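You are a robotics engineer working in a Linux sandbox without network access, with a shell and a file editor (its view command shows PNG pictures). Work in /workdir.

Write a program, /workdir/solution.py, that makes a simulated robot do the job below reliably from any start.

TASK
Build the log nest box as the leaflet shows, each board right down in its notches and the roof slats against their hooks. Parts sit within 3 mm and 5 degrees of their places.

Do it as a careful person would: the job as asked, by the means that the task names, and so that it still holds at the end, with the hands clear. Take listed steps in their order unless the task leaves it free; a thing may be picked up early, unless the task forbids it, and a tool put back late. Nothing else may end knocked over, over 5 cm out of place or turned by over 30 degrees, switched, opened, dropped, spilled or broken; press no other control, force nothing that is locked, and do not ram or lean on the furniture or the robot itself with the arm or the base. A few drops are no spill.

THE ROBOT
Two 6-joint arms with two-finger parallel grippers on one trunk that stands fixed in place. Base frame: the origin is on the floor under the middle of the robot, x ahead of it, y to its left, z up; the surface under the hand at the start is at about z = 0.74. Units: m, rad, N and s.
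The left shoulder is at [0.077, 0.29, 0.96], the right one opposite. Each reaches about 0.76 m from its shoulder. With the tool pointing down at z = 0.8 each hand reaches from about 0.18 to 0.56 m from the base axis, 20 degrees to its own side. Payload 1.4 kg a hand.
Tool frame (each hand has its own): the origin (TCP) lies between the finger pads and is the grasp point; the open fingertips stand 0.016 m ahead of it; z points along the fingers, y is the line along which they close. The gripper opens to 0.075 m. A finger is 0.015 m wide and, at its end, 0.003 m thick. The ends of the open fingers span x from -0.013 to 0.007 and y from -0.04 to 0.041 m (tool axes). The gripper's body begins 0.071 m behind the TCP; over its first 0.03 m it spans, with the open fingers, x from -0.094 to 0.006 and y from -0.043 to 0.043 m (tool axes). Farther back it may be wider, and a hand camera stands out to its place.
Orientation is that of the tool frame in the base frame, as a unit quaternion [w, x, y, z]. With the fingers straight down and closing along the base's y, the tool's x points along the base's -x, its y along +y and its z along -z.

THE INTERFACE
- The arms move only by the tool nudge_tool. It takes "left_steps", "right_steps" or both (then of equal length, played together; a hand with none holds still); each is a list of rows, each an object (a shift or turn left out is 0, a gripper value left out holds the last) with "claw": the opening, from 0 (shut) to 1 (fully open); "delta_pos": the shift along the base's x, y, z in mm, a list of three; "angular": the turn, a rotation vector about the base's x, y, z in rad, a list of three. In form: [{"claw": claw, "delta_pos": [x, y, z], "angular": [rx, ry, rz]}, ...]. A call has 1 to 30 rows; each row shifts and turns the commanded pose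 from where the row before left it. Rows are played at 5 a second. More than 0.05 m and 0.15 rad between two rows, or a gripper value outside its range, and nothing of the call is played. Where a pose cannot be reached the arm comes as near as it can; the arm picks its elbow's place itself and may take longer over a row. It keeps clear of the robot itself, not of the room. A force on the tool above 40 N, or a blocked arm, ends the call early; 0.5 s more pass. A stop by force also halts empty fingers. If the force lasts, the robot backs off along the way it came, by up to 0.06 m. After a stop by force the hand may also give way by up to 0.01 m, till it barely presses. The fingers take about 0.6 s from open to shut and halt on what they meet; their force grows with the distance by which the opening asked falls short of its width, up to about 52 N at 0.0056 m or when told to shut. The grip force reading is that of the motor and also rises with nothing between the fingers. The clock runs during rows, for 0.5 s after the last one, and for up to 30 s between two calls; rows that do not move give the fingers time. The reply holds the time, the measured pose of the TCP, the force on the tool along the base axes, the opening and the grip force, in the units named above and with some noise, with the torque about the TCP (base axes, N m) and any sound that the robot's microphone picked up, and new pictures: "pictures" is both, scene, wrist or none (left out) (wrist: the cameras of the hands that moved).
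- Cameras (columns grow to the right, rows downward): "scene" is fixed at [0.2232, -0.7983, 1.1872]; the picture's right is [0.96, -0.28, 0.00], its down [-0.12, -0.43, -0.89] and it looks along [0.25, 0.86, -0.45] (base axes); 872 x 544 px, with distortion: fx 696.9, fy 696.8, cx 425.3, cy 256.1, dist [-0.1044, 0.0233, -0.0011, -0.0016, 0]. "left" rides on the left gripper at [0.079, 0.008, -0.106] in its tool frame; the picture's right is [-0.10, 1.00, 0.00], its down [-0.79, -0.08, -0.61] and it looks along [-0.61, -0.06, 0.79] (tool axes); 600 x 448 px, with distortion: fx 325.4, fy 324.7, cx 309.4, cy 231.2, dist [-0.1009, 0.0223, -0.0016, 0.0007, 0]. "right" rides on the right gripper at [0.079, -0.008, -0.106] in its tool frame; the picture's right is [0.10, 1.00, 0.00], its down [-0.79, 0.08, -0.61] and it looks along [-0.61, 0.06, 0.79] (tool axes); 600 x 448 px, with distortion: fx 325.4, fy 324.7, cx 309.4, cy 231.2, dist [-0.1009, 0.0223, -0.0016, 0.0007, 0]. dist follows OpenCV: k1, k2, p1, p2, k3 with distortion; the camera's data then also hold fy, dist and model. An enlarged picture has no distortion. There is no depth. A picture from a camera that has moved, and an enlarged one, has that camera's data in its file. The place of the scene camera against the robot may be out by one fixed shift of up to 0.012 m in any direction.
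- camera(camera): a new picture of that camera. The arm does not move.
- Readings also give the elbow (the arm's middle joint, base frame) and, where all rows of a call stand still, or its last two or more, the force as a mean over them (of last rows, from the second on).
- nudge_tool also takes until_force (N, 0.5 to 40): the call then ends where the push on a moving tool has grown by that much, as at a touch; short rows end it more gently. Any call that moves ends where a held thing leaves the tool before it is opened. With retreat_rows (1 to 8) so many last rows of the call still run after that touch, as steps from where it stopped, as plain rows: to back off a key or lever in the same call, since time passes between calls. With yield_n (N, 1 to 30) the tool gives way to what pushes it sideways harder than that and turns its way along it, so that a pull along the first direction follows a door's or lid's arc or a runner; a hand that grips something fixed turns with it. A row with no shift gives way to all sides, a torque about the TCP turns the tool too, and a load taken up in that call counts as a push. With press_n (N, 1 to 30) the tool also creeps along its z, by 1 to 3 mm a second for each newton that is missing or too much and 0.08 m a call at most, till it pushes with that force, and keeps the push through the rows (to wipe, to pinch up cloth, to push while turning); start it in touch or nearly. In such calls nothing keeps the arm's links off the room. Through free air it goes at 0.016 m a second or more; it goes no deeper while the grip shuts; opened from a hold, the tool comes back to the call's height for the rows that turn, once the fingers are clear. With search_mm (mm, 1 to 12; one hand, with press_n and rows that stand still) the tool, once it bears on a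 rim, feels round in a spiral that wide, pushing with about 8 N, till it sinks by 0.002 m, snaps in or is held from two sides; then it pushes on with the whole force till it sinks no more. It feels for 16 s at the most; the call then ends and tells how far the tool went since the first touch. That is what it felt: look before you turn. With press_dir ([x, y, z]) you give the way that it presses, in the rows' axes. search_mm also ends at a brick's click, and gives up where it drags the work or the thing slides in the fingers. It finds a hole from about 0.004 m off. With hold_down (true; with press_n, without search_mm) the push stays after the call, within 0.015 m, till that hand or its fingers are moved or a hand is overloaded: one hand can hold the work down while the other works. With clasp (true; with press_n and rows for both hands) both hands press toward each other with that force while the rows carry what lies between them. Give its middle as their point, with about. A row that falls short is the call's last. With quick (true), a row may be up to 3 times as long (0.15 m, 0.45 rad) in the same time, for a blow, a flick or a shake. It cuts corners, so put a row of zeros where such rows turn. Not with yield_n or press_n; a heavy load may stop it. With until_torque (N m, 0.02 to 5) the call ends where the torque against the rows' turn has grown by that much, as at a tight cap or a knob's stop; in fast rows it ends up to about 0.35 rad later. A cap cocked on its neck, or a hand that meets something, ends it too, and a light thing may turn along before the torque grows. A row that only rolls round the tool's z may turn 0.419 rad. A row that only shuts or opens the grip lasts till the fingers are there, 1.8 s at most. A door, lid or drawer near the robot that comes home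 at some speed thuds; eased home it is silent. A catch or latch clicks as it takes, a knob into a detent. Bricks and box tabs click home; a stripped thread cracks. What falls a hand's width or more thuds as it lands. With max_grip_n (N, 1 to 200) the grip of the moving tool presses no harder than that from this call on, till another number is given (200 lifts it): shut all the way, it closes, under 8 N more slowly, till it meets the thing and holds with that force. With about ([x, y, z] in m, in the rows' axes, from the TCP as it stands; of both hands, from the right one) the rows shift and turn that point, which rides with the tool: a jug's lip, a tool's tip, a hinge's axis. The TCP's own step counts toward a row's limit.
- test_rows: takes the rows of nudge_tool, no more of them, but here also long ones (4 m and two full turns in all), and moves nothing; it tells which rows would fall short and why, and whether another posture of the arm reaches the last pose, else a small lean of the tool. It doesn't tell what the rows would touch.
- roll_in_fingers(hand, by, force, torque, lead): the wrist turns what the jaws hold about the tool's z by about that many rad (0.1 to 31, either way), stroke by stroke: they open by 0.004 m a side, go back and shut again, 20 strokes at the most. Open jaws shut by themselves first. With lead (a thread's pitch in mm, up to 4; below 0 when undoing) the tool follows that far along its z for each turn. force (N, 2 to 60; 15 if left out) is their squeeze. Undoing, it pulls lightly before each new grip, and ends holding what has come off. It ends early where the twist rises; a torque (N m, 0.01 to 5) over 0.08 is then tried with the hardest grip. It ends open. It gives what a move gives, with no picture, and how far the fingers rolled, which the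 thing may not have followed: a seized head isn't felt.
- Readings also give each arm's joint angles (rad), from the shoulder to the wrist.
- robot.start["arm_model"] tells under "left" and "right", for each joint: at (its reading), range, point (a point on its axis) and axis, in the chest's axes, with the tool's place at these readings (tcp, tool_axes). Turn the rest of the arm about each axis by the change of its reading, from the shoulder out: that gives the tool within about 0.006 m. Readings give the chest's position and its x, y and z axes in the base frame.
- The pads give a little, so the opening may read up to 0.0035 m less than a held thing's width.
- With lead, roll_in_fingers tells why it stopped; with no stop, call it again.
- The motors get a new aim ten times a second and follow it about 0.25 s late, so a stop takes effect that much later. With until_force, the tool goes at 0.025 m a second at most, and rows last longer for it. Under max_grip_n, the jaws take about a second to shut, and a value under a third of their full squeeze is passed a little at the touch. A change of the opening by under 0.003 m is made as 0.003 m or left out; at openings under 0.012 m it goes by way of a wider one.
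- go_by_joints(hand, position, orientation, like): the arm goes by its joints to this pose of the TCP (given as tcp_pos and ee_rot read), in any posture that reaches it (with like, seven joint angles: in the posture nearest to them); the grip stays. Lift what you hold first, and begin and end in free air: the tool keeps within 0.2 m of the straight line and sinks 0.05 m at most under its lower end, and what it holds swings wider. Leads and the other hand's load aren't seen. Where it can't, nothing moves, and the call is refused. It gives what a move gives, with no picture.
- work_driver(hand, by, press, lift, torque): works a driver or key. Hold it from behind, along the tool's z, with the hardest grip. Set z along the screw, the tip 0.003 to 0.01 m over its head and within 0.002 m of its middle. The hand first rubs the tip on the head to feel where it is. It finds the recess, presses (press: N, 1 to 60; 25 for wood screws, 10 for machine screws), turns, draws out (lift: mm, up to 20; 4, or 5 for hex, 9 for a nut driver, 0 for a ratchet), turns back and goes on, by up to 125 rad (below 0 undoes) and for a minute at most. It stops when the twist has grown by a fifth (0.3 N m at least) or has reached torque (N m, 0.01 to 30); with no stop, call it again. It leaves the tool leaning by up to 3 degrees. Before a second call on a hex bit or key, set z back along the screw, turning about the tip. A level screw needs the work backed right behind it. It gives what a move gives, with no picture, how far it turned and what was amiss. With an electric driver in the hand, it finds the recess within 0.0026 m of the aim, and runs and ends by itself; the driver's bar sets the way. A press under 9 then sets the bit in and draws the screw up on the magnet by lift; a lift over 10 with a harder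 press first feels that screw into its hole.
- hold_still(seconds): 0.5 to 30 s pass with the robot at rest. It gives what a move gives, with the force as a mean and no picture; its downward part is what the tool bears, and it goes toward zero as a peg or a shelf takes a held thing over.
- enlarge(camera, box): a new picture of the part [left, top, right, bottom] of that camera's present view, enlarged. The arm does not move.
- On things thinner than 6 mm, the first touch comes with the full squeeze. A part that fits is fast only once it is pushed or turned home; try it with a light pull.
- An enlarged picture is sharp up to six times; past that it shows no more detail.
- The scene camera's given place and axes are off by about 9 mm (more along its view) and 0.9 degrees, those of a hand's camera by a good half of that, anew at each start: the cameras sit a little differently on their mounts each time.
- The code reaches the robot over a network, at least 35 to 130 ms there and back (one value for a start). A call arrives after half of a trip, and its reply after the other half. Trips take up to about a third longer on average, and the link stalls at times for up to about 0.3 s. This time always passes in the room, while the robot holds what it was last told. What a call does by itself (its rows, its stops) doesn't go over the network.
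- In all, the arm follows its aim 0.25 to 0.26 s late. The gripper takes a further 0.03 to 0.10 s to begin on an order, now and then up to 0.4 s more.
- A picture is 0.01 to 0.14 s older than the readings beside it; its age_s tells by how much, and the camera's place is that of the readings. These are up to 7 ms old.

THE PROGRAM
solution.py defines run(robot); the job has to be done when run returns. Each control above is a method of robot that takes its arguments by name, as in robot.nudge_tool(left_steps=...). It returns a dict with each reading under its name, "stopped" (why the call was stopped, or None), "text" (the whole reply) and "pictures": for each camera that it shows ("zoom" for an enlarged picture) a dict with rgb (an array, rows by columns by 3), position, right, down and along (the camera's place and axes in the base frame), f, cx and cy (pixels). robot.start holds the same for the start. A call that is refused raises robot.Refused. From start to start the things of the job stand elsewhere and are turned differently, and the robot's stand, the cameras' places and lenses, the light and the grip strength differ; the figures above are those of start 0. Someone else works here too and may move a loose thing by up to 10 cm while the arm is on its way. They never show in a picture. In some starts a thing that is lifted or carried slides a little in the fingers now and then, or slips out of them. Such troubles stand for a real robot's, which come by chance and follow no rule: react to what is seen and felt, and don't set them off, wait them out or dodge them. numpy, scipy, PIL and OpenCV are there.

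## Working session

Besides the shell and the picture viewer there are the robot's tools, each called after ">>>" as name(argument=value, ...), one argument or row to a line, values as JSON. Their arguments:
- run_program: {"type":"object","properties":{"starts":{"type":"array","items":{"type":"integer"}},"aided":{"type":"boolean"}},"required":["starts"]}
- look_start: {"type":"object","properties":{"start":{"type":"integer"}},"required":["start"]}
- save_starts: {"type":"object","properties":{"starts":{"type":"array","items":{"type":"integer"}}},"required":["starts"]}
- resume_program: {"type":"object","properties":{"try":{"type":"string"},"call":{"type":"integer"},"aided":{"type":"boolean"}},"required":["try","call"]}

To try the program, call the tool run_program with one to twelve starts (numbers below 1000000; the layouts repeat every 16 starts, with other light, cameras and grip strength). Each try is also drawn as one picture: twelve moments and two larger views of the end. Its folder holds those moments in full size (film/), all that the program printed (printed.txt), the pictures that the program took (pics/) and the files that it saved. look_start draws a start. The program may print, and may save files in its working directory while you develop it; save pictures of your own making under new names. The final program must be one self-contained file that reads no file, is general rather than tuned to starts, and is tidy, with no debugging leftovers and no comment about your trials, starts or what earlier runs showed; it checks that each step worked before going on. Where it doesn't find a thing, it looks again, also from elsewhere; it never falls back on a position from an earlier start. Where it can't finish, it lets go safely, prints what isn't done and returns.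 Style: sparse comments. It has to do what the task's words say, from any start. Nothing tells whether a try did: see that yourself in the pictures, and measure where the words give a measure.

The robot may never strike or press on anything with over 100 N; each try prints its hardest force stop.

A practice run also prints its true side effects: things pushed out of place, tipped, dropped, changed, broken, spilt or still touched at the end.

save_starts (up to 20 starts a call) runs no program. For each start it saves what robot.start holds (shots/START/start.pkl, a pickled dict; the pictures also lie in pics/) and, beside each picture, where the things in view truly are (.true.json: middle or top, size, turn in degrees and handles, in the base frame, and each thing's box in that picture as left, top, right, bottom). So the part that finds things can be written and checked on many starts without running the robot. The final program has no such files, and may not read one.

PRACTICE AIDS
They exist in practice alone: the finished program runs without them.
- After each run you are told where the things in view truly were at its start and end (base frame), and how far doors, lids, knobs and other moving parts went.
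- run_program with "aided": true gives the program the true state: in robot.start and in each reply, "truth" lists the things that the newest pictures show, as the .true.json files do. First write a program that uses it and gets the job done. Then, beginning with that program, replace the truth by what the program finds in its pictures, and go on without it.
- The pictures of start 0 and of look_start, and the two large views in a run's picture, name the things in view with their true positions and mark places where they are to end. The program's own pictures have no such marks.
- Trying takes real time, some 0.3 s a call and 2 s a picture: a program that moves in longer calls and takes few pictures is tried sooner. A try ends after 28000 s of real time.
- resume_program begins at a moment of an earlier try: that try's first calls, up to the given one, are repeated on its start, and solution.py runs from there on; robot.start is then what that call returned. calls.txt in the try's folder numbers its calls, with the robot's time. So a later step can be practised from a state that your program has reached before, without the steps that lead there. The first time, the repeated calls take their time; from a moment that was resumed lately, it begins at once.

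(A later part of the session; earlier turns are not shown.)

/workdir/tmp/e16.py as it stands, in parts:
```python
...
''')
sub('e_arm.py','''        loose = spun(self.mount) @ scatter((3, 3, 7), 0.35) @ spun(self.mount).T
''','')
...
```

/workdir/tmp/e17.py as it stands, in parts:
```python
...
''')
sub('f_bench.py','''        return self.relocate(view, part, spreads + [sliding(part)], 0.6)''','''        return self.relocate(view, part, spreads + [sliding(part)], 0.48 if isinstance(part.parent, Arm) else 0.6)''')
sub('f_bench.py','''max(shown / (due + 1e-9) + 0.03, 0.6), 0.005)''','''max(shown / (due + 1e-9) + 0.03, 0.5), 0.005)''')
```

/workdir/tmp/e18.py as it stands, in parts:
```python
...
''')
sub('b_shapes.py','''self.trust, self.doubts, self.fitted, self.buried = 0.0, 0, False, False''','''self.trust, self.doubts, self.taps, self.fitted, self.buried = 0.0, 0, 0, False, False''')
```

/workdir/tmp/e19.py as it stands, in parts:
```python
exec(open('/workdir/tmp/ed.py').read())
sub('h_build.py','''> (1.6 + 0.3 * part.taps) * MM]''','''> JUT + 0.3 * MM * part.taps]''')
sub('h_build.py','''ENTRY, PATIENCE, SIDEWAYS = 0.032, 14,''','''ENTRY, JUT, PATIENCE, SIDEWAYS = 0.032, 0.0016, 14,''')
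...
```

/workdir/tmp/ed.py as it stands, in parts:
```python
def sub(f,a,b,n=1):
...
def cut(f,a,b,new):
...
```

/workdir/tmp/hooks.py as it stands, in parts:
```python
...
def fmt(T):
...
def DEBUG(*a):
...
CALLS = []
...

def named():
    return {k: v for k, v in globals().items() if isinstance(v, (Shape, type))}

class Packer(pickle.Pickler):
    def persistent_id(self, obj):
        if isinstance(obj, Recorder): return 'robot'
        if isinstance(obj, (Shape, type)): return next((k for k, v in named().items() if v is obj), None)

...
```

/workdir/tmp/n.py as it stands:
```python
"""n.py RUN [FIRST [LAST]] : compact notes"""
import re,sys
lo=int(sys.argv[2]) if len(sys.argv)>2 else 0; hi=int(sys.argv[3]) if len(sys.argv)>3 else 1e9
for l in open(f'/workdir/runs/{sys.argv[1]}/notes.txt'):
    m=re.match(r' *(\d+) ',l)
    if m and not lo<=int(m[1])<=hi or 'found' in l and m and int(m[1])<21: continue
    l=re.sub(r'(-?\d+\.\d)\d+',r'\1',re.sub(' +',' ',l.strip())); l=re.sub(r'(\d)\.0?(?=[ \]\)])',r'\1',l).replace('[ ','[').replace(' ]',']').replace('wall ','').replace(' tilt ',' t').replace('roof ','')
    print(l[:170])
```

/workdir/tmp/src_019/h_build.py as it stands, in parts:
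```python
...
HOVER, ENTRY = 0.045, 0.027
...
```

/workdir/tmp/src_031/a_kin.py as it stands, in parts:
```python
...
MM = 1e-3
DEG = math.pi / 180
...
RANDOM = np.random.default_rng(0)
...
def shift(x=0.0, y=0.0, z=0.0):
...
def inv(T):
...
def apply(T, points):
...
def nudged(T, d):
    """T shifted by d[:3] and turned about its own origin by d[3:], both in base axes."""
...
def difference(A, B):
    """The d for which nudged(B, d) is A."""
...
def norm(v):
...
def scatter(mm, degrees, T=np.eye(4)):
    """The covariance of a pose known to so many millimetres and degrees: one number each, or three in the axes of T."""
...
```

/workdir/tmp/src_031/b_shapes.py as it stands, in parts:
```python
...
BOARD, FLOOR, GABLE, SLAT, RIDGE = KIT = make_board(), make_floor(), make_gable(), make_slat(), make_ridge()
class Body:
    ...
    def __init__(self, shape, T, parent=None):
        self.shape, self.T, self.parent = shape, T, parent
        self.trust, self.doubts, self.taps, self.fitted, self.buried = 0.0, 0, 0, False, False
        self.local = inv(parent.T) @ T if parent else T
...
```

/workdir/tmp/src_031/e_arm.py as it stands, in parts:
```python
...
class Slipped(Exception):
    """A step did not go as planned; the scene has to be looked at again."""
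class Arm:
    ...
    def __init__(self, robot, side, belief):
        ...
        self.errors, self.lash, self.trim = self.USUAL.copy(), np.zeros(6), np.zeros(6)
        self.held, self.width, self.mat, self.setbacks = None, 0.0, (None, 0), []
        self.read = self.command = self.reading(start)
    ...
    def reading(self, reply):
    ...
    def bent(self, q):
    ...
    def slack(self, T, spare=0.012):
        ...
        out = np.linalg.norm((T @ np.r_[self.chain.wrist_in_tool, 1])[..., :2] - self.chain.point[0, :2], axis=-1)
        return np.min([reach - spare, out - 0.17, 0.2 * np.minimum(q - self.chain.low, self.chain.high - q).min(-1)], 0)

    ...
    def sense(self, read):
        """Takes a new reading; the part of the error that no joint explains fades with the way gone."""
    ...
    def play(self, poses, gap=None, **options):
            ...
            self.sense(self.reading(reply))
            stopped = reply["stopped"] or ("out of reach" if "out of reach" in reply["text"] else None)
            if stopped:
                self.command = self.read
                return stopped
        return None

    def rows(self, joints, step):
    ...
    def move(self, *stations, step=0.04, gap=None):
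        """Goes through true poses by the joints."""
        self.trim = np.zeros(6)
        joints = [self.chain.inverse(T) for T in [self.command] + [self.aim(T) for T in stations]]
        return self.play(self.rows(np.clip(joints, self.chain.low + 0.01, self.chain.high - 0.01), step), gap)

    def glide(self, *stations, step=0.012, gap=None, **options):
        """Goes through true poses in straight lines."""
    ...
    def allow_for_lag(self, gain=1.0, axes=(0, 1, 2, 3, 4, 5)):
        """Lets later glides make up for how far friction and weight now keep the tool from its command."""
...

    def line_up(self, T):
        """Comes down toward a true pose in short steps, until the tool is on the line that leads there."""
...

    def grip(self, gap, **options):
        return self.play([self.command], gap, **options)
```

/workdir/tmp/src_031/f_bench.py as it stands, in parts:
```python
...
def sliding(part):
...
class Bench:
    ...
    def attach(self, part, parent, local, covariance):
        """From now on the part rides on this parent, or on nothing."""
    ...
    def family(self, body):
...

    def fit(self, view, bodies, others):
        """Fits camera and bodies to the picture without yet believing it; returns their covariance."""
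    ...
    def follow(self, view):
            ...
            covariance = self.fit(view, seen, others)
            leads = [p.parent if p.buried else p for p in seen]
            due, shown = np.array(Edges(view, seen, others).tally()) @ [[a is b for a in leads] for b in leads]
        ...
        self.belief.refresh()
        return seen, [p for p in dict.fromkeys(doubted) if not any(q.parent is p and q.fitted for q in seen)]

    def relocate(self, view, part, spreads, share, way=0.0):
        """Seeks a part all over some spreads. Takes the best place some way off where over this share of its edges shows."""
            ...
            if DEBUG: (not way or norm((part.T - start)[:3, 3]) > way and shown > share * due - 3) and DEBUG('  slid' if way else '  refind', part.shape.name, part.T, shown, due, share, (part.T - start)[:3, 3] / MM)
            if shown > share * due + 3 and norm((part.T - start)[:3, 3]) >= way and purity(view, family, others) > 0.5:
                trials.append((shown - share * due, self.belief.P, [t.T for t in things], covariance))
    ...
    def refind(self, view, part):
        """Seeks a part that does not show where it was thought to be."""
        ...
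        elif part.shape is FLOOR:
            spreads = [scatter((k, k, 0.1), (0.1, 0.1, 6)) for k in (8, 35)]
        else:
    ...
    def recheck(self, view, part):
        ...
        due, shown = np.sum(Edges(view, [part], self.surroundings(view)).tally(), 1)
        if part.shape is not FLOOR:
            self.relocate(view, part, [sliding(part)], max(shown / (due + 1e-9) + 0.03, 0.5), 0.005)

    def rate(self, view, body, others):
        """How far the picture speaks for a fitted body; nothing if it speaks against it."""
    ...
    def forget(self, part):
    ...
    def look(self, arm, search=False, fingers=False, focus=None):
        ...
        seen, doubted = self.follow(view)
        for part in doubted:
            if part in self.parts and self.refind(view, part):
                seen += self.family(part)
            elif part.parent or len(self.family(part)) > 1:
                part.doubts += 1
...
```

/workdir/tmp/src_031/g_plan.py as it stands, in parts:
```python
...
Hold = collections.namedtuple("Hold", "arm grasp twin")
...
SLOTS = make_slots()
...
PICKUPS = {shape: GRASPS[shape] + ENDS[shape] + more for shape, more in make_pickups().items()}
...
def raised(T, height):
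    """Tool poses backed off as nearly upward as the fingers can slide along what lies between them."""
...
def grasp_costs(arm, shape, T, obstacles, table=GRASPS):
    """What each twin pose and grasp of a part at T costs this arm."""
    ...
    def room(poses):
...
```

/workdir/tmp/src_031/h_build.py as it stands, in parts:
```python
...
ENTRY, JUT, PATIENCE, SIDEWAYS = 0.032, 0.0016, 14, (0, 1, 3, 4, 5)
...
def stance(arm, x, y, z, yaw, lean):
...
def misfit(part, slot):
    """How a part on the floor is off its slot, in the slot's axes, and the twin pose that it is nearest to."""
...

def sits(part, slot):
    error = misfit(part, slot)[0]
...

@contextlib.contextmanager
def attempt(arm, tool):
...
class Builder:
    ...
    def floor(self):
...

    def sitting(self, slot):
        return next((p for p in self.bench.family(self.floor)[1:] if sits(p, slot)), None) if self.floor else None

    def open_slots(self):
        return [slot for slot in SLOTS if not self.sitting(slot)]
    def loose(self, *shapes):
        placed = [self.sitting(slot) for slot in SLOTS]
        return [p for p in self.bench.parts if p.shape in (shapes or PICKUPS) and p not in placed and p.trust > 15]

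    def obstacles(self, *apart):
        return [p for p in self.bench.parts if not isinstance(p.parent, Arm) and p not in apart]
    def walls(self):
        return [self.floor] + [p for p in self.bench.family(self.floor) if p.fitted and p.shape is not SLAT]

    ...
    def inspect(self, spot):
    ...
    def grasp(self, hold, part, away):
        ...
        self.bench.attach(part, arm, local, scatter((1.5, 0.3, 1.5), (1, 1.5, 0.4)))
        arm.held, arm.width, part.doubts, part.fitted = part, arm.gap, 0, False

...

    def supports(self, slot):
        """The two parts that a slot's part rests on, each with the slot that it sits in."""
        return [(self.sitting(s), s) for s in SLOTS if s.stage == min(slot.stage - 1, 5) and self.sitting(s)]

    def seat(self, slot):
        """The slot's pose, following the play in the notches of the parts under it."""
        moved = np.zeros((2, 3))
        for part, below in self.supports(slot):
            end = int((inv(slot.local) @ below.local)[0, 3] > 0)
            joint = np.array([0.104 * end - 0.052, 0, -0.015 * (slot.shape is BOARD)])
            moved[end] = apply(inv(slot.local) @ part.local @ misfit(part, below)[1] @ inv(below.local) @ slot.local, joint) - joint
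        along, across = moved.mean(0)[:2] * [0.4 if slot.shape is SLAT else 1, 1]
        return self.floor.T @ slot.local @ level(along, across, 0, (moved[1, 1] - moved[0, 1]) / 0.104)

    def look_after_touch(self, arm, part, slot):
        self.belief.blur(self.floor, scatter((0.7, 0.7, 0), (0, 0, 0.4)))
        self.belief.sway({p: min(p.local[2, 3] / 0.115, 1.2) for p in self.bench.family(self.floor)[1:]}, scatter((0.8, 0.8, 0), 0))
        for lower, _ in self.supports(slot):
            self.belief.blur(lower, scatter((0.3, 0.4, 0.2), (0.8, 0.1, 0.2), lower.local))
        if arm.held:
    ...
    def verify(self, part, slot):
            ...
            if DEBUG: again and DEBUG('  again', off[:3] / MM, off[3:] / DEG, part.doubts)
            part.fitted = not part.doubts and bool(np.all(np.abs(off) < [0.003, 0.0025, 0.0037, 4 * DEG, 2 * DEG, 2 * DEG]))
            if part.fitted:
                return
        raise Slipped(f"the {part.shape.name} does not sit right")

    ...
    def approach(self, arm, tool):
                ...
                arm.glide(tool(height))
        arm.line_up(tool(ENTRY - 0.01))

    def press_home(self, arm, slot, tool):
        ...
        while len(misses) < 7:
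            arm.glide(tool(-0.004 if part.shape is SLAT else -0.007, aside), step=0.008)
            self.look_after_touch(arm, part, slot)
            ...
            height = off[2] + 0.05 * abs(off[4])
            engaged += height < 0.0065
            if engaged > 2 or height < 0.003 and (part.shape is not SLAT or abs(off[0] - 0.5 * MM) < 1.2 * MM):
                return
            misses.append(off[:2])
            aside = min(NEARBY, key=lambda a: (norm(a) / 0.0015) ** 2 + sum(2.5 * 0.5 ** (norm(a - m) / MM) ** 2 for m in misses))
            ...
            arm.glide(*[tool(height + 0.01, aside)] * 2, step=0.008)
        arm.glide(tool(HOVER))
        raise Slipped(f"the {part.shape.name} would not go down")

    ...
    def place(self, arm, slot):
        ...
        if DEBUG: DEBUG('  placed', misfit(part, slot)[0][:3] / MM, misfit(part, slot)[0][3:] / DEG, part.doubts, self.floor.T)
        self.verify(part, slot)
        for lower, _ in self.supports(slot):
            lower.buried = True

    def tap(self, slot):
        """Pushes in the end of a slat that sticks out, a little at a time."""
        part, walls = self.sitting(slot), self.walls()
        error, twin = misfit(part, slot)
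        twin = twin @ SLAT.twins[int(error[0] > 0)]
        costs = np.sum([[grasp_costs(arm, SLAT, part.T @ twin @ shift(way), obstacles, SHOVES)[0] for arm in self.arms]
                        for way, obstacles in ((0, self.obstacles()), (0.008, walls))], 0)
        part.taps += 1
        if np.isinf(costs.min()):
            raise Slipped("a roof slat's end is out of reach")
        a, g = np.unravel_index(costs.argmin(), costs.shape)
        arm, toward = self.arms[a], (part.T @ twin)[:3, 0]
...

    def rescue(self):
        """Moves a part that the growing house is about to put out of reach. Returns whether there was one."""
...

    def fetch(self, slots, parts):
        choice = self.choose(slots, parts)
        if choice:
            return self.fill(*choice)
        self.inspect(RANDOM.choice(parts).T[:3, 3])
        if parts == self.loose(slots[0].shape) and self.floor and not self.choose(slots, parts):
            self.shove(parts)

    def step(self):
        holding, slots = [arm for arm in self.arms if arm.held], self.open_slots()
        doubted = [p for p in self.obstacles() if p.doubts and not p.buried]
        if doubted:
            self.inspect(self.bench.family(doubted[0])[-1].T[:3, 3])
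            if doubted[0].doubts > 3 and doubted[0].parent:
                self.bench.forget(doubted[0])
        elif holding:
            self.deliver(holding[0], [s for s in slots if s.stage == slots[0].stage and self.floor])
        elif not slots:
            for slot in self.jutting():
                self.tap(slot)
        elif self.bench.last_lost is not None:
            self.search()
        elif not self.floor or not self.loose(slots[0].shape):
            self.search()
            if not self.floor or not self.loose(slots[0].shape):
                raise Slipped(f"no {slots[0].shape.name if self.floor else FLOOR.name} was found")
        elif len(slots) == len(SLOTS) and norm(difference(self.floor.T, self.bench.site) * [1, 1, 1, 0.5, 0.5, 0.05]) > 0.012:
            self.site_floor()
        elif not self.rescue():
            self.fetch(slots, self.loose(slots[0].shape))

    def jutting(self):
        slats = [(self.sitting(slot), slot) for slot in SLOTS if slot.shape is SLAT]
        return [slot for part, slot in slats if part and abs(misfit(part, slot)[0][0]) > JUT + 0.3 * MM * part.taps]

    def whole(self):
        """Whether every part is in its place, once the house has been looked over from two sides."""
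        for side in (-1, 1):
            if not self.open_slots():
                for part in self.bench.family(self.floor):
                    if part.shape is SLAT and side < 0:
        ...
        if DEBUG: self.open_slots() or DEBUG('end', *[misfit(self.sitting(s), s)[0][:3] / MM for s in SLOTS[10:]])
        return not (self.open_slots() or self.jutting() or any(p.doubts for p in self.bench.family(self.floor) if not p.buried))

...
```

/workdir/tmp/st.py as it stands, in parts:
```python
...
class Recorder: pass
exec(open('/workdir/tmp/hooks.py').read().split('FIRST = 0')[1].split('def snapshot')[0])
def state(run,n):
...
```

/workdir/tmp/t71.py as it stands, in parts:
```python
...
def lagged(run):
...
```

```bash
cd /workdir && grep -n "fitted\|buried\|sits(" src/*.py | cut -c1-60; cat > tmp/e20.py <<'EOF'
exec(open('/workdir/tmp/ed.py').read())
sub('b_shapes.py','''self.trust, self.doubts, self.taps, self.fitted, self.buried = 0.0, 0, 0, False, False''','''self.trust, self.doubts, self.taps, self.slot = 0.0, 0, 0, None''')
# bench
sub('f_bench.py','''    def fit(self, view, bodies, others):''','''    def buried(self, part):
        return bool(part.slot) and any(p.slot and min(p.slot.stage, 6) > part.slot.stage for p in self.parts)

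    def fit(self, view, bodies, others):''')
sub('f_bench.py','''p.parent if p.buried else p''','''p.parent if self.buried(p) else p''')
sub('f_bench.py','''q.parent is p and q.fitted''','''q.parent is p and q.slot''')
cut('f_bench.py','''        if part.shape is not FLOOR:
            self.relocate(view, part, [sliding(part)]''','''    def rate(''','''        share = shown / (due + 1e-9)
        least = max(share + 0.08, 0.5) if isinstance(part.parent, Arm) else max(share + 0.03, 0.6)
        if part.shape is not FLOOR and (due > 60 or not part.parent):
            self.relocate(view, part, [sliding(part)], least, 0.005)

''')
sub('f_bench.py','''            if shown > share * due + 3 and norm''','''            if shown > share * due + 3 + 3 * (share < 0.6) and norm''')
sub('f_bench.py','''        for part in doubted:
            if part in self.parts and self.refind(view, part):
                seen += self.family(part)
''','''        for part in sorted(doubted, key=lambda p: bool(p.parent)):
            if part in seen or part not in self.parts:
                continue
            if (part.parent in seen or part.parent not in doubted) and self.refind(view, part):
                seen += self.family(part)
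''')
sub('f_bench.py','''(0.1, 0.1, 6)) for k in (8, 35)]''','''(0.1, 0.1, 2 + k / 6)) for k in (8, 18, 35, 50)]''')
# builder
cut('h_build.py','''def sits(part, slot):''','''@contextlib.contextmanager''','''def unseated(part):
    error = misfit(part, part.slot)[0]
    return norm(error[:3]) > 0.005 or norm(error[3:]) > 4 * DEG


''')
cut('h_build.py','''    def sitting(self, slot):''','''    def open_slots''','''    def sitting(self, slot):
        return next((p for p in self.bench.parts if p.slot is slot), None)

''')
cut('h_build.py','''        placed = [self.sitting(slot) for slot in SLOTS]''','''    def obstacles(''','''        return [p for p in self.bench.parts if p.shape in (shapes or PICKUPS) and not p.slot and p.trust > 15]

''')
sub('h_build.py','''[p for p in self.bench.family(self.floor) if p.fitted and p.shape is not SLAT]''','''[p for p in self.bench.parts if p.slot and p.shape is not SLAT]''')
sub('h_build.py','''part.doubts, part.fitted = part, arm.gap, 0, False''','''part.doubts, part.slot = part, arm.gap, 0, None''')
cut('h_build.py','''    def supports(self, slot):''','''        along, across = moved.mean''','''    def supports(self, slot):
        """The two parts that a slot's part rests on."""
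        return [p for p in self.bench.parts if p.slot and p.slot.stage == min(slot.stage - 1, 5)]

    def seat(self, slot):
        """The slot's pose, following the play in the notches of the parts under it."""
        moved = np.zeros((2, 3))
        for part in itertools.filterfalse(unseated, self.supports(slot)):
            due, found = (inv(slot.local) @ T for T in (part.slot.local, part.local @ misfit(part, part.slot)[1]))
            end = int(due[0, 3] > 0)
            joint = np.array([0.104 * end - 0.052, 0, -0.015 * (slot.shape is BOARD)])
            moved[end] = apply(found @ inv(due), joint) - joint
''')
sub('h_build.py','''    def look_after_touch(self, arm, part, slot):
''','''    def reseat(self):
        """Parts that were seen pressed out of their seats mostly fall back. Expects them there again, and returns them."""
        parts = [p for p in self.bench.parts if p.slot and unseated(p)]
        for part in parts:
            if DEBUG: DEBUG('  reseat', part.shape.name, part.slot.stage, misfit(part, part.slot)[0] / np.repeat([MM, DEG], 3))
            self.bench.attach(part, part.parent, part.slot.local, scatter(1.5, 1.5))
        return parts

    def look_after_touch(self, arm, part, slot):
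        self.reseat()
''')
sub('h_build.py','''        for lower, _ in self.supports(slot):
            self.belief.blur''','''        for lower in self.supports(slot):
            self.belief.blur''')
sub('h_build.py','''            part.fitted = not part.doubts and bool(np.all(np.abs(off) < [0.003, 0.0025, 0.0037, 4 * DEG, 2 * DEG, 2 * DEG]))
            if part.fitted:
                return
''','''            if not part.doubts and np.all(np.abs(off) < [0.003, 0.0025, 0.0037, 3.5 * DEG, 2 * DEG, 2 * DEG]):
                part.slot = slot
                return
        part.slot = None
''')
sub('h_build.py','''        self.verify(part, slot)
        for lower, _ in self.supports(slot):
            lower.buried = True
''','''        if part.shape is SLAT and not part.doubts and 0.0026 < abs(misfit(part, slot)[0][0]) < 0.015:
            self.tap(part, slot)
            self.look_after_touch(arm, part, slot)
        self.verify(part, slot)
''')
sub('h_build.py','''    def tap(self, slot):''','''    def tap(self, part, slot):''')
sub('h_build.py','''        part, walls = self.sitting(slot), self.walls()
''','')
sub('h_build.py','''(0.008, walls))''','''(0.008, self.walls()))''')
sub('h_build.py','''            raise Slipped("a roof slat's end is out of reach")
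''','''            return
''')
sub('h_build.py','''            engaged += height < 0.0065
''','''            engaged += height < 0.0065
            if self.floor.doubts or norm(off[:2]) > 0.007:
                break
''')
sub('h_build.py','''        arm.glide(tool(HOVER))
        raise Slipped(f"the {part.shape.name} would not go down")''','''        arm.allow_for_lag(0.5, SIDEWAYS)
        arm.glide(raised(arm.T, HOVER - min(height, 0.02)))
        raise Slipped(f"the {part.shape.name} would not go down")''')
cut('h_build.py','''    def rescue(self):''','''    def fetch(self''','''    def remove(self, part):
        """Takes a part in the easiest way and lays it down where there is room."""
        costs = np.array([grasp_costs(arm, part.shape, part.T, self.obstacles(part), PICKUPS) for arm in self.arms])
        if np.isinf(costs.min()):
            return self.shove([part])
        a, twin, g = np.unravel_index(costs.argmin(), costs.shape)
        self.take(Hold(self.arms[a], PICKUPS[part.shape][g], part.shape.twins[twin]), part)
        self.put_aside(self.arms[a])

    def threatened(self, part):
        """Whether the growing house is about to put a part out of reach."""
        coming = self.coming(part.shape, 1)
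        if not coming or norm(part.T[:2, 3] - self.floor.T[:2, 3]) > 0.24:
            return False
        now, later = (np.min([grasp_costs(arm, part.shape, part.T, self.obstacles(part) + more, PICKUPS) for arm in self.arms])
                      for more in ([], coming))
        return later > max(now + 0.5, 3.2)

''')
cut('h_build.py','''    def fetch(self''','''    def jutting(self''','''    def fetch(self, slots, parts):
        urgent = next(filter(self.threatened, self.loose()), None)
        if DEBUG: urgent and DEBUG('rescue', urgent.shape.name)
        if urgent:
            return self.remove(urgent)
        for _ in range(2):
            choice = self.choose(slots, parts)
            if choice:
                return self.fill(*choice)
            self.inspect(RANDOM.choice(parts).T[:3, 3])
            if not self.floor or not set(parts) <= set(self.loose()):
                return
        self.shove(parts)

    def strays(self):
        """What lies on the house without a seat or over an empty one, topmost first."""
        stage = min((s.stage for s in self.open_slots()), default=9)
        parts = [p for p in self.obstacles() if p.parent and (not p.slot or p.slot.stage > stage)]
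        return sorted(parts, key=lambda p: (-KIT.index(p.shape), -p.T[2, 3]))

    def doubted(self):
        return [p for p in self.obstacles() if p.doubts and not self.bench.buried(p)]

    def step(self):
        for part in self.reseat():
            self.inspect(part.T[:3, 3])
            self.verify(part, part.slot)
        holding, slots, strays = [arm for arm in self.arms if arm.held], self.open_slots(), self.strays()
        if self.doubted():
            part = max(self.doubted(), key=lambda p: p.T[2, 3])
            self.inspect(part.T[:3, 3])
            if part.doubts > (3 if part.parent else 7):
                self.bench.forget(part)
        elif holding:
            self.deliver(holding[0], [s for s in slots if s.stage == slots[0].stage and self.floor and not strays])
        elif not slots:
            for part in self.jutting():
                self.tap(part, part.slot)
        elif self.bench.last_lost is not None:
            self.search()
        elif strays and (strays[1:] or strays[0].slot or strays[0].shape is not slots[0].shape):
            self.remove(strays[0])
        elif not self.floor or not self.loose(slots[0].shape):
            self.search()
            if not self.floor or not self.loose(slots[0].shape):
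                raise Slipped(f"no {slots[0].shape.name if self.floor else FLOOR.name} was found")
        elif len(self.bench.family(self.floor)) == 1 and norm(difference(self.floor.T, self.bench.site) * [1, 1, 1, 0.5, 0.5, 0.05]) > 0.012:
            self.site_floor()
        else:
            self.fetch(slots, strays or self.loose(slots[0].shape))

''')
cut('h_build.py','''    def jutting(self):''','''    def whole(self''','''    def jutting(self):
        slats = [p for p in self.bench.parts if p.slot and p.shape is SLAT]
        return [p for p in slats if abs(misfit(p, p.slot)[0][0]) > JUT + 0.3 * MM * p.taps]

''')
sub('h_build.py','''        return not (self.open_slots() or self.jutting() or any(p.doubts for p in self.bench.family(self.floor) if not p.buried))''','''        return not (self.open_slots() or self.jutting() or self.doubted() or any(unseated(self.sitting(s)) for s in SLOTS))''')
# arm
sub('e_arm.py','''        return np.min([reach - spare, out - 0.17, 0.2 * np.minimum(q - self.chain.low, self.chain.high - q).min(-1)], 0)''','''        # The robot limits the joints by their readings; their stops, a little beyond, limit the true angles.
        error = self.bent(self.q) - self.q
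        low, high = self.chain.low + np.maximum(-error - 0.02, 0), self.chain.high - np.maximum(error - 0.02, 0)
        return np.min([reach - spare, out - 0.17, 0.2 * np.minimum(q - low, high - q).min(-1)], 0)''')
sub('e_arm.py','''            stopped = reply["stopped"] or ("out of reach" if "out of reach" in reply["text"] else None)
            if stopped:
                self.command = self.read
                return stopped
        return None
''','''            if reply["stopped"] or "out of reach" in reply["text"]:
                self.command, self.adrift = self.read, not reply["stopped"]
                return reply["stopped"] or "out of reach"
        return None

    def anchor(self):
        """After a row has fallen short, the robot's own aim is not known; this sets it anew."""
        quaternion, like = np.roll(Rotation.from_matrix(self.command[:3, :3]).as_quat(), 1), np.insert(self.q, 2, 0)
        with contextlib.suppress(self.robot.Refused):
            reply = self.robot.go_by_joints(hand=self.side, position=self.command[:3, 3].tolist(),
                                            orientation=quaternion.tolist(), like=like.tolist())
            self.sense(self.reading(reply))
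            self.command, self.adrift = self.read if reply["stopped"] else self.command, False
''')
sub('e_arm.py','''        self.trim = np.zeros(6)
        joints =''','''        self.trim = np.zeros(6)
        if self.adrift:
            self.anchor()
        joints =''')
sub('e_arm.py','''self.held, self.width, self.mat, self.setbacks = None, 0.0, (None, 0), []''','''self.held, self.width, self.mat, self.setbacks, self.adrift = None, 0.0, (None, 0), [], False''')
s=open('/workdir/tmp/hooks.py').read()
s=s.replace("return {k: v for k, v in globals().items() if isinstance(v, (Shape, type))}","return {k: v for k, v in globals().items() if isinstance(v, (Shape, type, Slot))}")
s=s.replace("if isinstance(obj, (Shape, type)): return","if isinstance(obj, (Shape, type, Slot)): return").replace("def named():","globals().update({'SLOT%d' % k: s for k, s in enumerate(SLOTS)})\n\n\ndef named():")
open('/workdir/tmp/hooks.py','w').write(s)
EOF
python tmp/e20.py; cat >> tmp/st.py <<'EOF'
_state2=state
def upgrade(J):
    for a in J.arms: a.adrift=getattr(a,'adrift',False)
    for p in J.bench.parts:
        p.taps=getattr(p,'taps',0)
        if not hasattr(p,'slot'): p.slot=min((s for s in SLOTS if s.shape is p.shape),key=lambda s:norm(misfit(p,s)[0][:3])) if p.fitted else None
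    return J
def state(run,n): return upgrade(_state2(run,n))
EOF
OMP_NUM_THREADS=1 python - <<'EOF'
exec(open('/workdir/tmp/st.py').read())
J=state('031_start65',334)
for a in J.arms: print(a.errors[:6], a.bent(np.array([0.3,0.96,0.75,1.44,0.9,0.14])))
for r in range(56,68):
    n=sorted(int(f.split('_')[-1][:-4]) for f in glob.glob(f'/workdir/runs/031_start{r}/state_*'))[8]
    J=state(f'031_start{r}',n); print(r,*[a.errors[:6] for a in J.arms])
EOF
```

```text
src/b_shapes.py:148:        self.trust, self.doubts, self.ta
src/d_belief.py:66:        """Takes in the poses that the th
src/f_bench.py:87:            leads = [p.parent if p.buried 
src/f_bench.py:99:        return seen, [p for p in dict.from
src/f_bench.py:140:        """How far the picture speaks for
src/f_bench.py:157:            fitted = self.fit(view, [body
src/f_bench.py:161:                trials.append((rating * h
src/f_bench.py:167:            rating, covariance, T, camera
src/f_bench.py:170:            self.belief.absorb([view.came
src/h_build.py:23:def sits(part, slot):
src/h_build.py:25:    return part.fitted and part.shape is s
src/h_build.py:48:        return next((p for p in self.bench
src/h_build.py:61:        return [self.floor] + [p for p in 
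src/h_build.py:187:        arm.held, arm.width, part.doubts,
src/h_build.py:337:        """Marks a part as fitted if it l
src/h_build.py:344:            part.fitted = not part.doubts
src/h_build.py:345:            if part.fitted:
src/h_build.py:422:            lower.buried = True
src/h_build.py:526:        doubted = [p for p in self.obstac
src/h_build.py:560:        return not (self.open_slots() or 
[-0.01 -0.   -0.01  0.07 -0.01  0.04] [0.29 0.97 0.74 1.51 0.89 0.18]
[-0.   -0.   -0.   -0.06 -0.05  0.08] [0.3  0.97 0.76 1.38 0.85 0.22]
56 [-0.01  0.01 -0.01 -0.01 -0.01 -0.04] [ 0.01  0.   -0.01 -0.02 -0.02  0.05]
57 [-0.01  0.    0.01  0.01  0.01  0.02] [ 0.02 -0.   -0.01 -0.03  0.03 -0.03]
58 [-0.01  0.01  0.01 -0.01 -0.01  0.02] [-0.01 -0.    0.   -0.01 -0.05  0.03]
59 [-0.02  0.01  0.    0.01 -0.05  0.01] [ 0.01  0.   -0.01 -0.03 -0.01 -0.01]
60 [-0.   -0.   -0.01 -0.01 -0.02  0.03] [-0.    0.   -0.01  0.    0.01 -0.02]
61 [ 0.01  0.   -0.01  0.02  0.04  0.04] [-0.    0.   -0.01 -0.   -0.03 -0.01]
62 [-0.01  0.   -0.01 -0.   -0.04  0.02] [-0.01  0.   -0.01  0.03 -0.02 -0.01]
63 [-0.02  0.01  0.01  0.04 -0.    0.  ] [ 0.02 -0.   -0.   -0.08  0.01 -0.09]
64 [ 0.02  0.    0.01  0.05  0.05 -0.02] [ 0.01  0.   -0.    0.08 -0.01  0.05]
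65 [-0.01  0.   -0.01  0.07 -0.01  0.04] [-0.   -0.   -0.01 -0.05 -0.05  0.08]
66 [ 0.    0.   -0.01 -0.04  0.03  0.03] [-0.01  0.   -0.01  0.02 -0.02 -0.02]
67 [-0.01 -0.   -0.01  0.02 -0.02 -0.02] [ 0.    0.   -0.   -0.01 -0.03  0.04]
```

```bash
cd /workdir && OMP_NUM_THREADS=1 python - <<'EOF'
exec(open('/workdir/tmp/st.py').read())
exec(open('/workdir/tmp/t71.py').read().split('\n',1)[1].split("if __name__")[0])
for run in sorted(glob.glob('/workdir/runs/031*')+glob.glob('/workdir/runs/028*')):
    run=run.split('/')[-1]; n=sorted(int(f.split('_')[-1][:-4]) for f in glob.glob(f'/workdir/runs/{run}/state_*'))[8]
    J=state(run,n); out,B=lagged(run)
    for a in J.arms:
        rows=[(a.bent(qc)[3],a.bent(q)[3],q[3],(qc-q)[3]/DEG,q[4],q[5],i) for i,s,qc,q,r in out if s==a.side and ('65' not in run or i<366)]
        r=max(rows)
        if r[0]>1.46: print(run,a.side,np.array(r))
EOF
```

```text
028_start47 left [  1.47   1.46   1.42   0.26   1.23   1.9  518.  ]
028_start48 left [  1.51   1.52   1.48  -0.17   1.43   0.45 241.  ]
028_start49 left [  1.58   1.51   1.45   4.19   0.92   0.03 388.  ]
028_start50 right [  1.53   1.51   1.49   0.95   2.18   0.11 390.  ]
028_start51 left [  1.54   1.53   1.51   0.85   1.72   0.72 485.  ]
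028_start52 right [  1.5    1.48   1.44   0.86   2.03  -1.32 498.  ]
028_start53 right [  1.54   1.53   1.49   0.38   2.41   0.88 378.  ]
028_start54 right [  1.46   1.45   1.46   0.45   1.4    0.32 342.  ]
028_start55 left [ 1.51  1.51  1.45  0.01  1.69 -0.26 42.  ]
028_start55 right [  1.46   1.45   1.39   0.47   1.09   0.71 545.  ]
031_start57 right [  1.46   1.45   1.48   0.77   1.22  -1.13 329.  ]
031_start58 left [  1.51   1.5    1.51   1.     0.89   0.26 352.  ]
031_start58 right [  1.46   1.46   1.47   0.2    1.28   1.58 476.  ]
031_start60 right [  1.47   1.45   1.44   1.25   1.27   1.72 490.  ]
031_start64 left [  1.61   1.52   1.47   5.41   0.68  -1.67 319.  ]
031_start64 right [  1.48   1.48   1.41  -0.05   0.56   1.83 159.  ]
031_start65 left [  1.59   1.51   1.44   4.94   0.92   0.14 343.  ]
031_start67 left [  1.58   1.55   1.53   1.78   1.72   0.73 519.  ]
```

```bash
cd /workdir && python - <<'EOF'
exec(open('/workdir/tmp/ed.py').read())
sub('e_arm.py','''np.maximum(-error - 0.02, 0), self.chain.high - np.maximum(error - 0.02, 0)''','''np.maximum(0.02 - error, 0), self.chain.high - np.maximum(0.02 + error, 0)''')
sub('e_arm.py','''their stops, a little beyond, limit the true angles.''','''their stops limit the true angles.''')
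EOF
cat > tmp/exp21.py <<'EOF'
def run(robot):
    J=Builder(robot); arm=J.arms[0]
    def tell(s): print(s, arm.adrift, difference(arm.command,arm.read)/np.repeat([MM,DEG],3), fmt(arm.read), CALLS[-1][2]['clock'])
    arm.move(stance(arm,0.4,0.3,0.97,0,0)); tell('a')
    print(arm.glide(shift(0.12,0,0.15)@arm.T,step=0.03)); tell('b')
    arm.anchor(); tell('c'); print(CALLS[-1][2]['text'][:100])
    arm.move(stance(arm,0.35,0.3,0.95,0,0)); tell('d')
    arm.command=nudged(arm.command,np.array([.01,0,.01,.05,.05,0])); arm.adrift=True
    arm.move(stance(arm,0.4,0.3,0.97,0,0)); tell('e')
EOF
python build.py tmp/exp21.py
```

```text
2289 lines
```

>>> run_program(
  starts=[0],
  aided=true,
)

```text
start 0: the program ran to its end; ended at 7 s after 6 calls; force stops 0; side effects: none; picture: runs/032_start0/film.png
truly, at the start (base frame, m): nest box floor middle [0.393, 0.032, 0.767], turned -26.0 degrees; notched wall board middle [0.27, 0.191, 0.77], turned 0.0 degrees; notched wall board middle [0.442, 0.19, 0.77], turned 0.0 degrees; notched wall board middle [0.27, 0.236, 0.77], turned 0.0 degrees; notched wall board middle [0.442, 0.235, 0.77], turned 0.0 degrees; notched wall board middle [0.27, 0.281, 0.77], turned 0.0 degrees; notched wall board middle [0.442, 0.28, 0.77], turned 0.0 degrees; notched wall board middle [0.27, 0.326, 0.77], turned 0.0 degrees; notched wall board middle [0.442, 0.325, 0.77], turned 0.0 degrees; notched wall board middle [0.27, 0.371, 0.77], turned 0.0 degrees; notched wall board middle [0.442, 0.37, 0.77], turned 0.0 degrees; entrance gable middle [0.272, -0.329, 0.781], turned 0.0 degrees; plain gable middle [0.44, -0.33, 0.781], turned 0.0 degrees; green roof slat middle [0.271, -0.159, 0.757], turned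 -90.0 degrees; green roof slat middle [0.441, -0.16, 0.757], turned -90.0 degrees; green roof slat middle [0.271, -0.239, 0.757], turned -90.0 degrees
truly, at the end (base frame, m): nest box floor middle [0.393, 0.032, 0.767], turned -26.0 degrees; notched wall board middle [0.27, 0.191, 0.77], turned 0.0 degrees; notched wall board middle [0.442, 0.19, 0.77], turned 0.0 degrees; notched wall board middle [0.27, 0.236, 0.77], turned 0.0 degrees; notched wall board middle [0.442, 0.235, 0.77], turned 0.0 degrees; notched wall board middle [0.27, 0.281, 0.77], turned 0.0 degrees; notched wall board middle [0.442, 0.28, 0.77], turned 0.0 degrees; notched wall board middle [0.27, 0.326, 0.77], turned 0.0 degrees; notched wall board middle [0.442, 0.325, 0.77], turned 0.0 degrees; notched wall board middle [0.27, 0.371, 0.77], turned 0.0 degrees; notched wall board middle [0.442, 0.37, 0.77], turned 0.0 degrees; entrance gable middle [0.272, -0.329, 0.781], turned 0.0 degrees; plain gable middle [0.44, -0.33, 0.781], turned 0.0 degrees; green roof slat middle [0.271, -0.159, 0.757], turned -90.0 degrees; green roof slat middle [0.441, -0.16, 0.757], turned -90.0 degrees; green roof slat middle [0.271, -0.239, 0.757], turned -90.0 degrees
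a False [-0.58  0.32 -1.37 -0.11  0.11 -0.23] (401.0 299.7 972.0 | -179.8 tilt 3.7) 1.8
out of reach
b True [0. 0. 0. 0. 0. 0.] (437.7 299.8 1009.2 | -179.9 tilt 5.4) 2.8
c False [-1.8   0.4  -0.2  -0.    0.46  0.  ] (439.5 299.4 1009.4 | -179.9 tilt 5.8) 3.5
clock: 3.5
left_tcp_pos: [0.4395, 0.2994, 1.0094]
left_ee_rot: [0.051, -0.001, 0.999, 0.002]
left_fo
d False [ 0.75  1.52  0.43 -0.06 -0.51  0.18] (349.8 299.0 949.9 | 179.9 tilt 3.0) 4.9
e False [ 0.22  1.01 -0.17 -0.29  0.34  0.11] (400.2 298.5 970.8 | 179.8 tilt 3.9) 6.7
calls 6, real 8 s, in calls 7 s
```

```bash
cd /workdir && python tmp/pk.py 031 | grep -v "^59\|slat" | cut -c1-150; python tmp/w.py 028_start46 50 70 | grep -v "watch True"
```

```text
56 267 l board 2 (-1.4 2.4 29.4) (0.9 -3.6 9.8) (0.2 0.2 0.4)
56 477 l ridge 7 (1.6 -1.2 31.8) (-0.6 0.1 7.2) (0.4 -0.6 10.9) (0.3 -0.3 11.0) (0.4 1.4 10.9)
56 515 l ridge 7 (-0.9 -0.6 30.0) (2.0 1.1 9.4) (2.9 1.3 9.4) (4.2 -2.0 14.8) (-1.7 0.8 12.8)
56 551 l ridge 2 (0.1 -1.4 33.2) (4.7 0.9 9.9) (-0.1 0.2 1.0)
57 68 l board 3 (-0.3 0.9 32.5) (0.1 0.2 4.3) (0.3 -2.6 10.4) (-0.3 -0.0 0.6)
57 261 r board 2 (-0.7 -0.9 30.1) (2.0 0.0 10.8) (-0.1 -0.5 0.5)
57 311 r gable 3 (-2.1 2.3 25.6) (2.3 -0.7 11.0) (-0.6 1.7 10.8) (-0.6 -0.4 0.6)
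57 497 r ridge 2 (-1.9 -0.6 29.9) (0.3 -0.7 11.1) (-0.1 0.1 1.2)
58 47 l board 2 (0.5 0.2 33.5) (0.1 -0.8 9.6) (-0.4 0.1 0.6)
58 74 l board 2 (-0.6 2.1 31.6) (2.1 -1.9 20.1) (-0.5 0.3 0.6)
58 100 l board 3 (-0.4 1.1 33.6) (0.2 0.3 9.2) (0.1 0.4 8.0) (0.0 -0.2 0.6)
58 154 l board 2 (-0.5 1.6 30.1) (-0.2 -0.4 7.2) (0.2 0.2 1.0)
58 204 l board 2 (-3.4 -0.3 26.3) (3.1 0.1 10.5) (-0.1 0.4 0.7)
58 450 l ridge 4 (-1.9 1.3 25.7) (-0.0 -0.8 12.0) (-0.1 0.8 12.0) (0.1 0.1 11.1) (-0.1 0.0 1.6)
60 59 l board 2 (-0.1 0.4 34.0) (0.8 -0.1 9.2) (0.5 -0.3 0.5)
60 133 l board 3 (-0.1 1.3 33.8) (0.5 -3.1 18.1) (0.7 1.8 10.8) (0.3 0.1 0.8)
60 168 l board 2 (-0.1 1.0 27.1) (0.4 -0.3 8.6) (0.0 -0.3 0.7)
60 221 l board 2 (0.4 -0.5 33.6) (2.1 -0.3 10.4) (0.4 -0.1 0.8)
60 249 l board 2 (-0.6 0.7 29.9) (2.8 -2.1 20.1) (0.2 0.2 0.9)
60 475 r ridge 2 (-0.6 1.7 32.6) (0.8 -0.5 10.1) (-0.2 0.1 1.6)
61 34 l board 2 (1.4 2.7 25.7) (0.6 -0.8 9.5) (0.4 0.1 0.5)
61 160 l board 2 (-1.7 0.0 29.2) (2.6 -0.2 10.5) (0.1 0.3 0.6)
61 433 r ridge 6 (0.1 0.3 31.1) (-0.3 -0.7 11.6) (0.3 1.4 11.4) (0.3 1.5 11.4) (0.4 0.6 11.4)
62 234 l board 2 (-0.8 -0.0 27.7) (2.5 -0.6 10.7) (-0.2 -0.1 0.9)
62 468 l ridge 2 (0.6 1.2 29.8) (0.4 -1.0 11.5) (0.1 0.1 1.3)
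63 77 l board 3 (-1.6 0.4 29.3) (2.4 0.3 10.9) (2.6 -0.0 10.4) (-0.1 -0.2 0.9)
63 106 l board 2 (-1.0 -0.2 30.4) (2.3 0.5 10.2) (0.1 0.2 0.4)
63 247 l board 2 (-0.7 0.4 27.7) (3.7 -2.8 19.3) (0.6 -0.3 0.7)
63 290 l gable 2 (0.7 1.0 34.1) (2.6 0.4 10.7) (0.7 -0.1 0.8)
63 499 l ridge 2 (0.8 1.3 30.6) (0.7 0.8 11.7) (0.0 -0.2 1.6)
64 198 l board 2 (1.9 1.1 30.7) (-0.4 -1.7 9.8) (-0.0 0.3 0.7)
64 457 l ridge 2 (1.6 1.2 32.2) (5.3 0.7 11.9) (-1.2 -0.1 2.6)
65 95 r board 2 (4.0 0.9 33.8) (-0.4 0.7 8.2) (1.0 0.2 0.1)
65 576 l ridge 2 (-1.1 -0.2 32.7) (0.3 -2.0 11.4) (0.1 0.5 1.6)
66 256 l board 2 (2.2 -1.9 32.6) (-0.8 2.2 10.5) (-0.7 0.3 0.7)
66 283 r board 3 (-1.0 -0.1 32.1) (0.1 1.0 14.8) (2.5 -0.6 10.4) (-0.4 0.0 0.7)
67 189 l board 2 (-1.0 0.8 31.2) (0.0 -1.0 9.9) (0.4 0.2 0.6)
67 216 l board 2 (0.4 -0.6 30.1) (0.8 1.6 9.2) (0.1 -0.3 0.7)
67 246 l board 3 (2.0 -0.5 31.3) (-2.7 0.1 11.9) (1.0 -0.0 11.2) (-0.8 0.2 2.0)
board 122 entry/down mean (-0.2 0.2 32.4 0.6 -0.2 4.0) sd (1.2 1.1 2.8 2.3 0.9 6.3)
gable 20 entry/down mean (-0.5 -0.2 29.8 0.4 -0.0 2.1) sd (1.5 2.6 3.3 0.8 0.3 2.9)
ridge 12 entry/down mean (-0.3 0.2 30.6 1.1 -0.1 10.0) sd (1.3 1.1 2.1 1.9 0.9 2.8)
58 entry True [-0.8 1.6 33.4]
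61 STOPPED stopped in row 5 (left hand): the force on the
63 down [0.1 0 0.4] [0 0 0]
67 placed [0.2 -0.3 0.5] [-0.6 0 -0] 0 (494 46.1 749.6 | -89.6 t0.1)
67 choose board 1 0.0
69 take left board (543.7 266.7 769.8 | -179.6 t0.1)
```

```bash
cd /workdir && python - <<'EOF'
exec(open('/workdir/tmp/ed.py').read())
cut('e_arm.py','''    def line_up(self, T):''','''    def grip(''','''    def line_up(self, T, heights):
        """Comes down toward a true pose by these heights, until the tool is on the line that leads there."""
        for height in heights:
            self.allow_for_lag()
            self.glide(raised(T, height * MM))
            d = difference(T, self.T)
            aside = np.cross(d[:3], (raised(T, 1.0) - T)[:3, 3])
            if DEBUG: DEBUG('  line', height, d[:3] @ (T @ self.held.local)[:3, :3] / MM, d[3:] / DEG)
            if math.hypot(norm(aside), 0.05 * d[5]) < 0.0007:
                break
        self.allow_for_lag(0.9)

''')
sub('h_build.py','''        arm.line_up(tool(ENTRY - 0.01))
''','''        for heights in ((28, 26, 24, 22), (19, 17), (14, 12)):
            arm.line_up(tool(0), heights)
''')
sub('h_build.py','''-0.007, aside), step=0.008)''','''-0.007, aside), step=0.006)''')
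EOF
python build.py dev
```

```text
2279 lines
```

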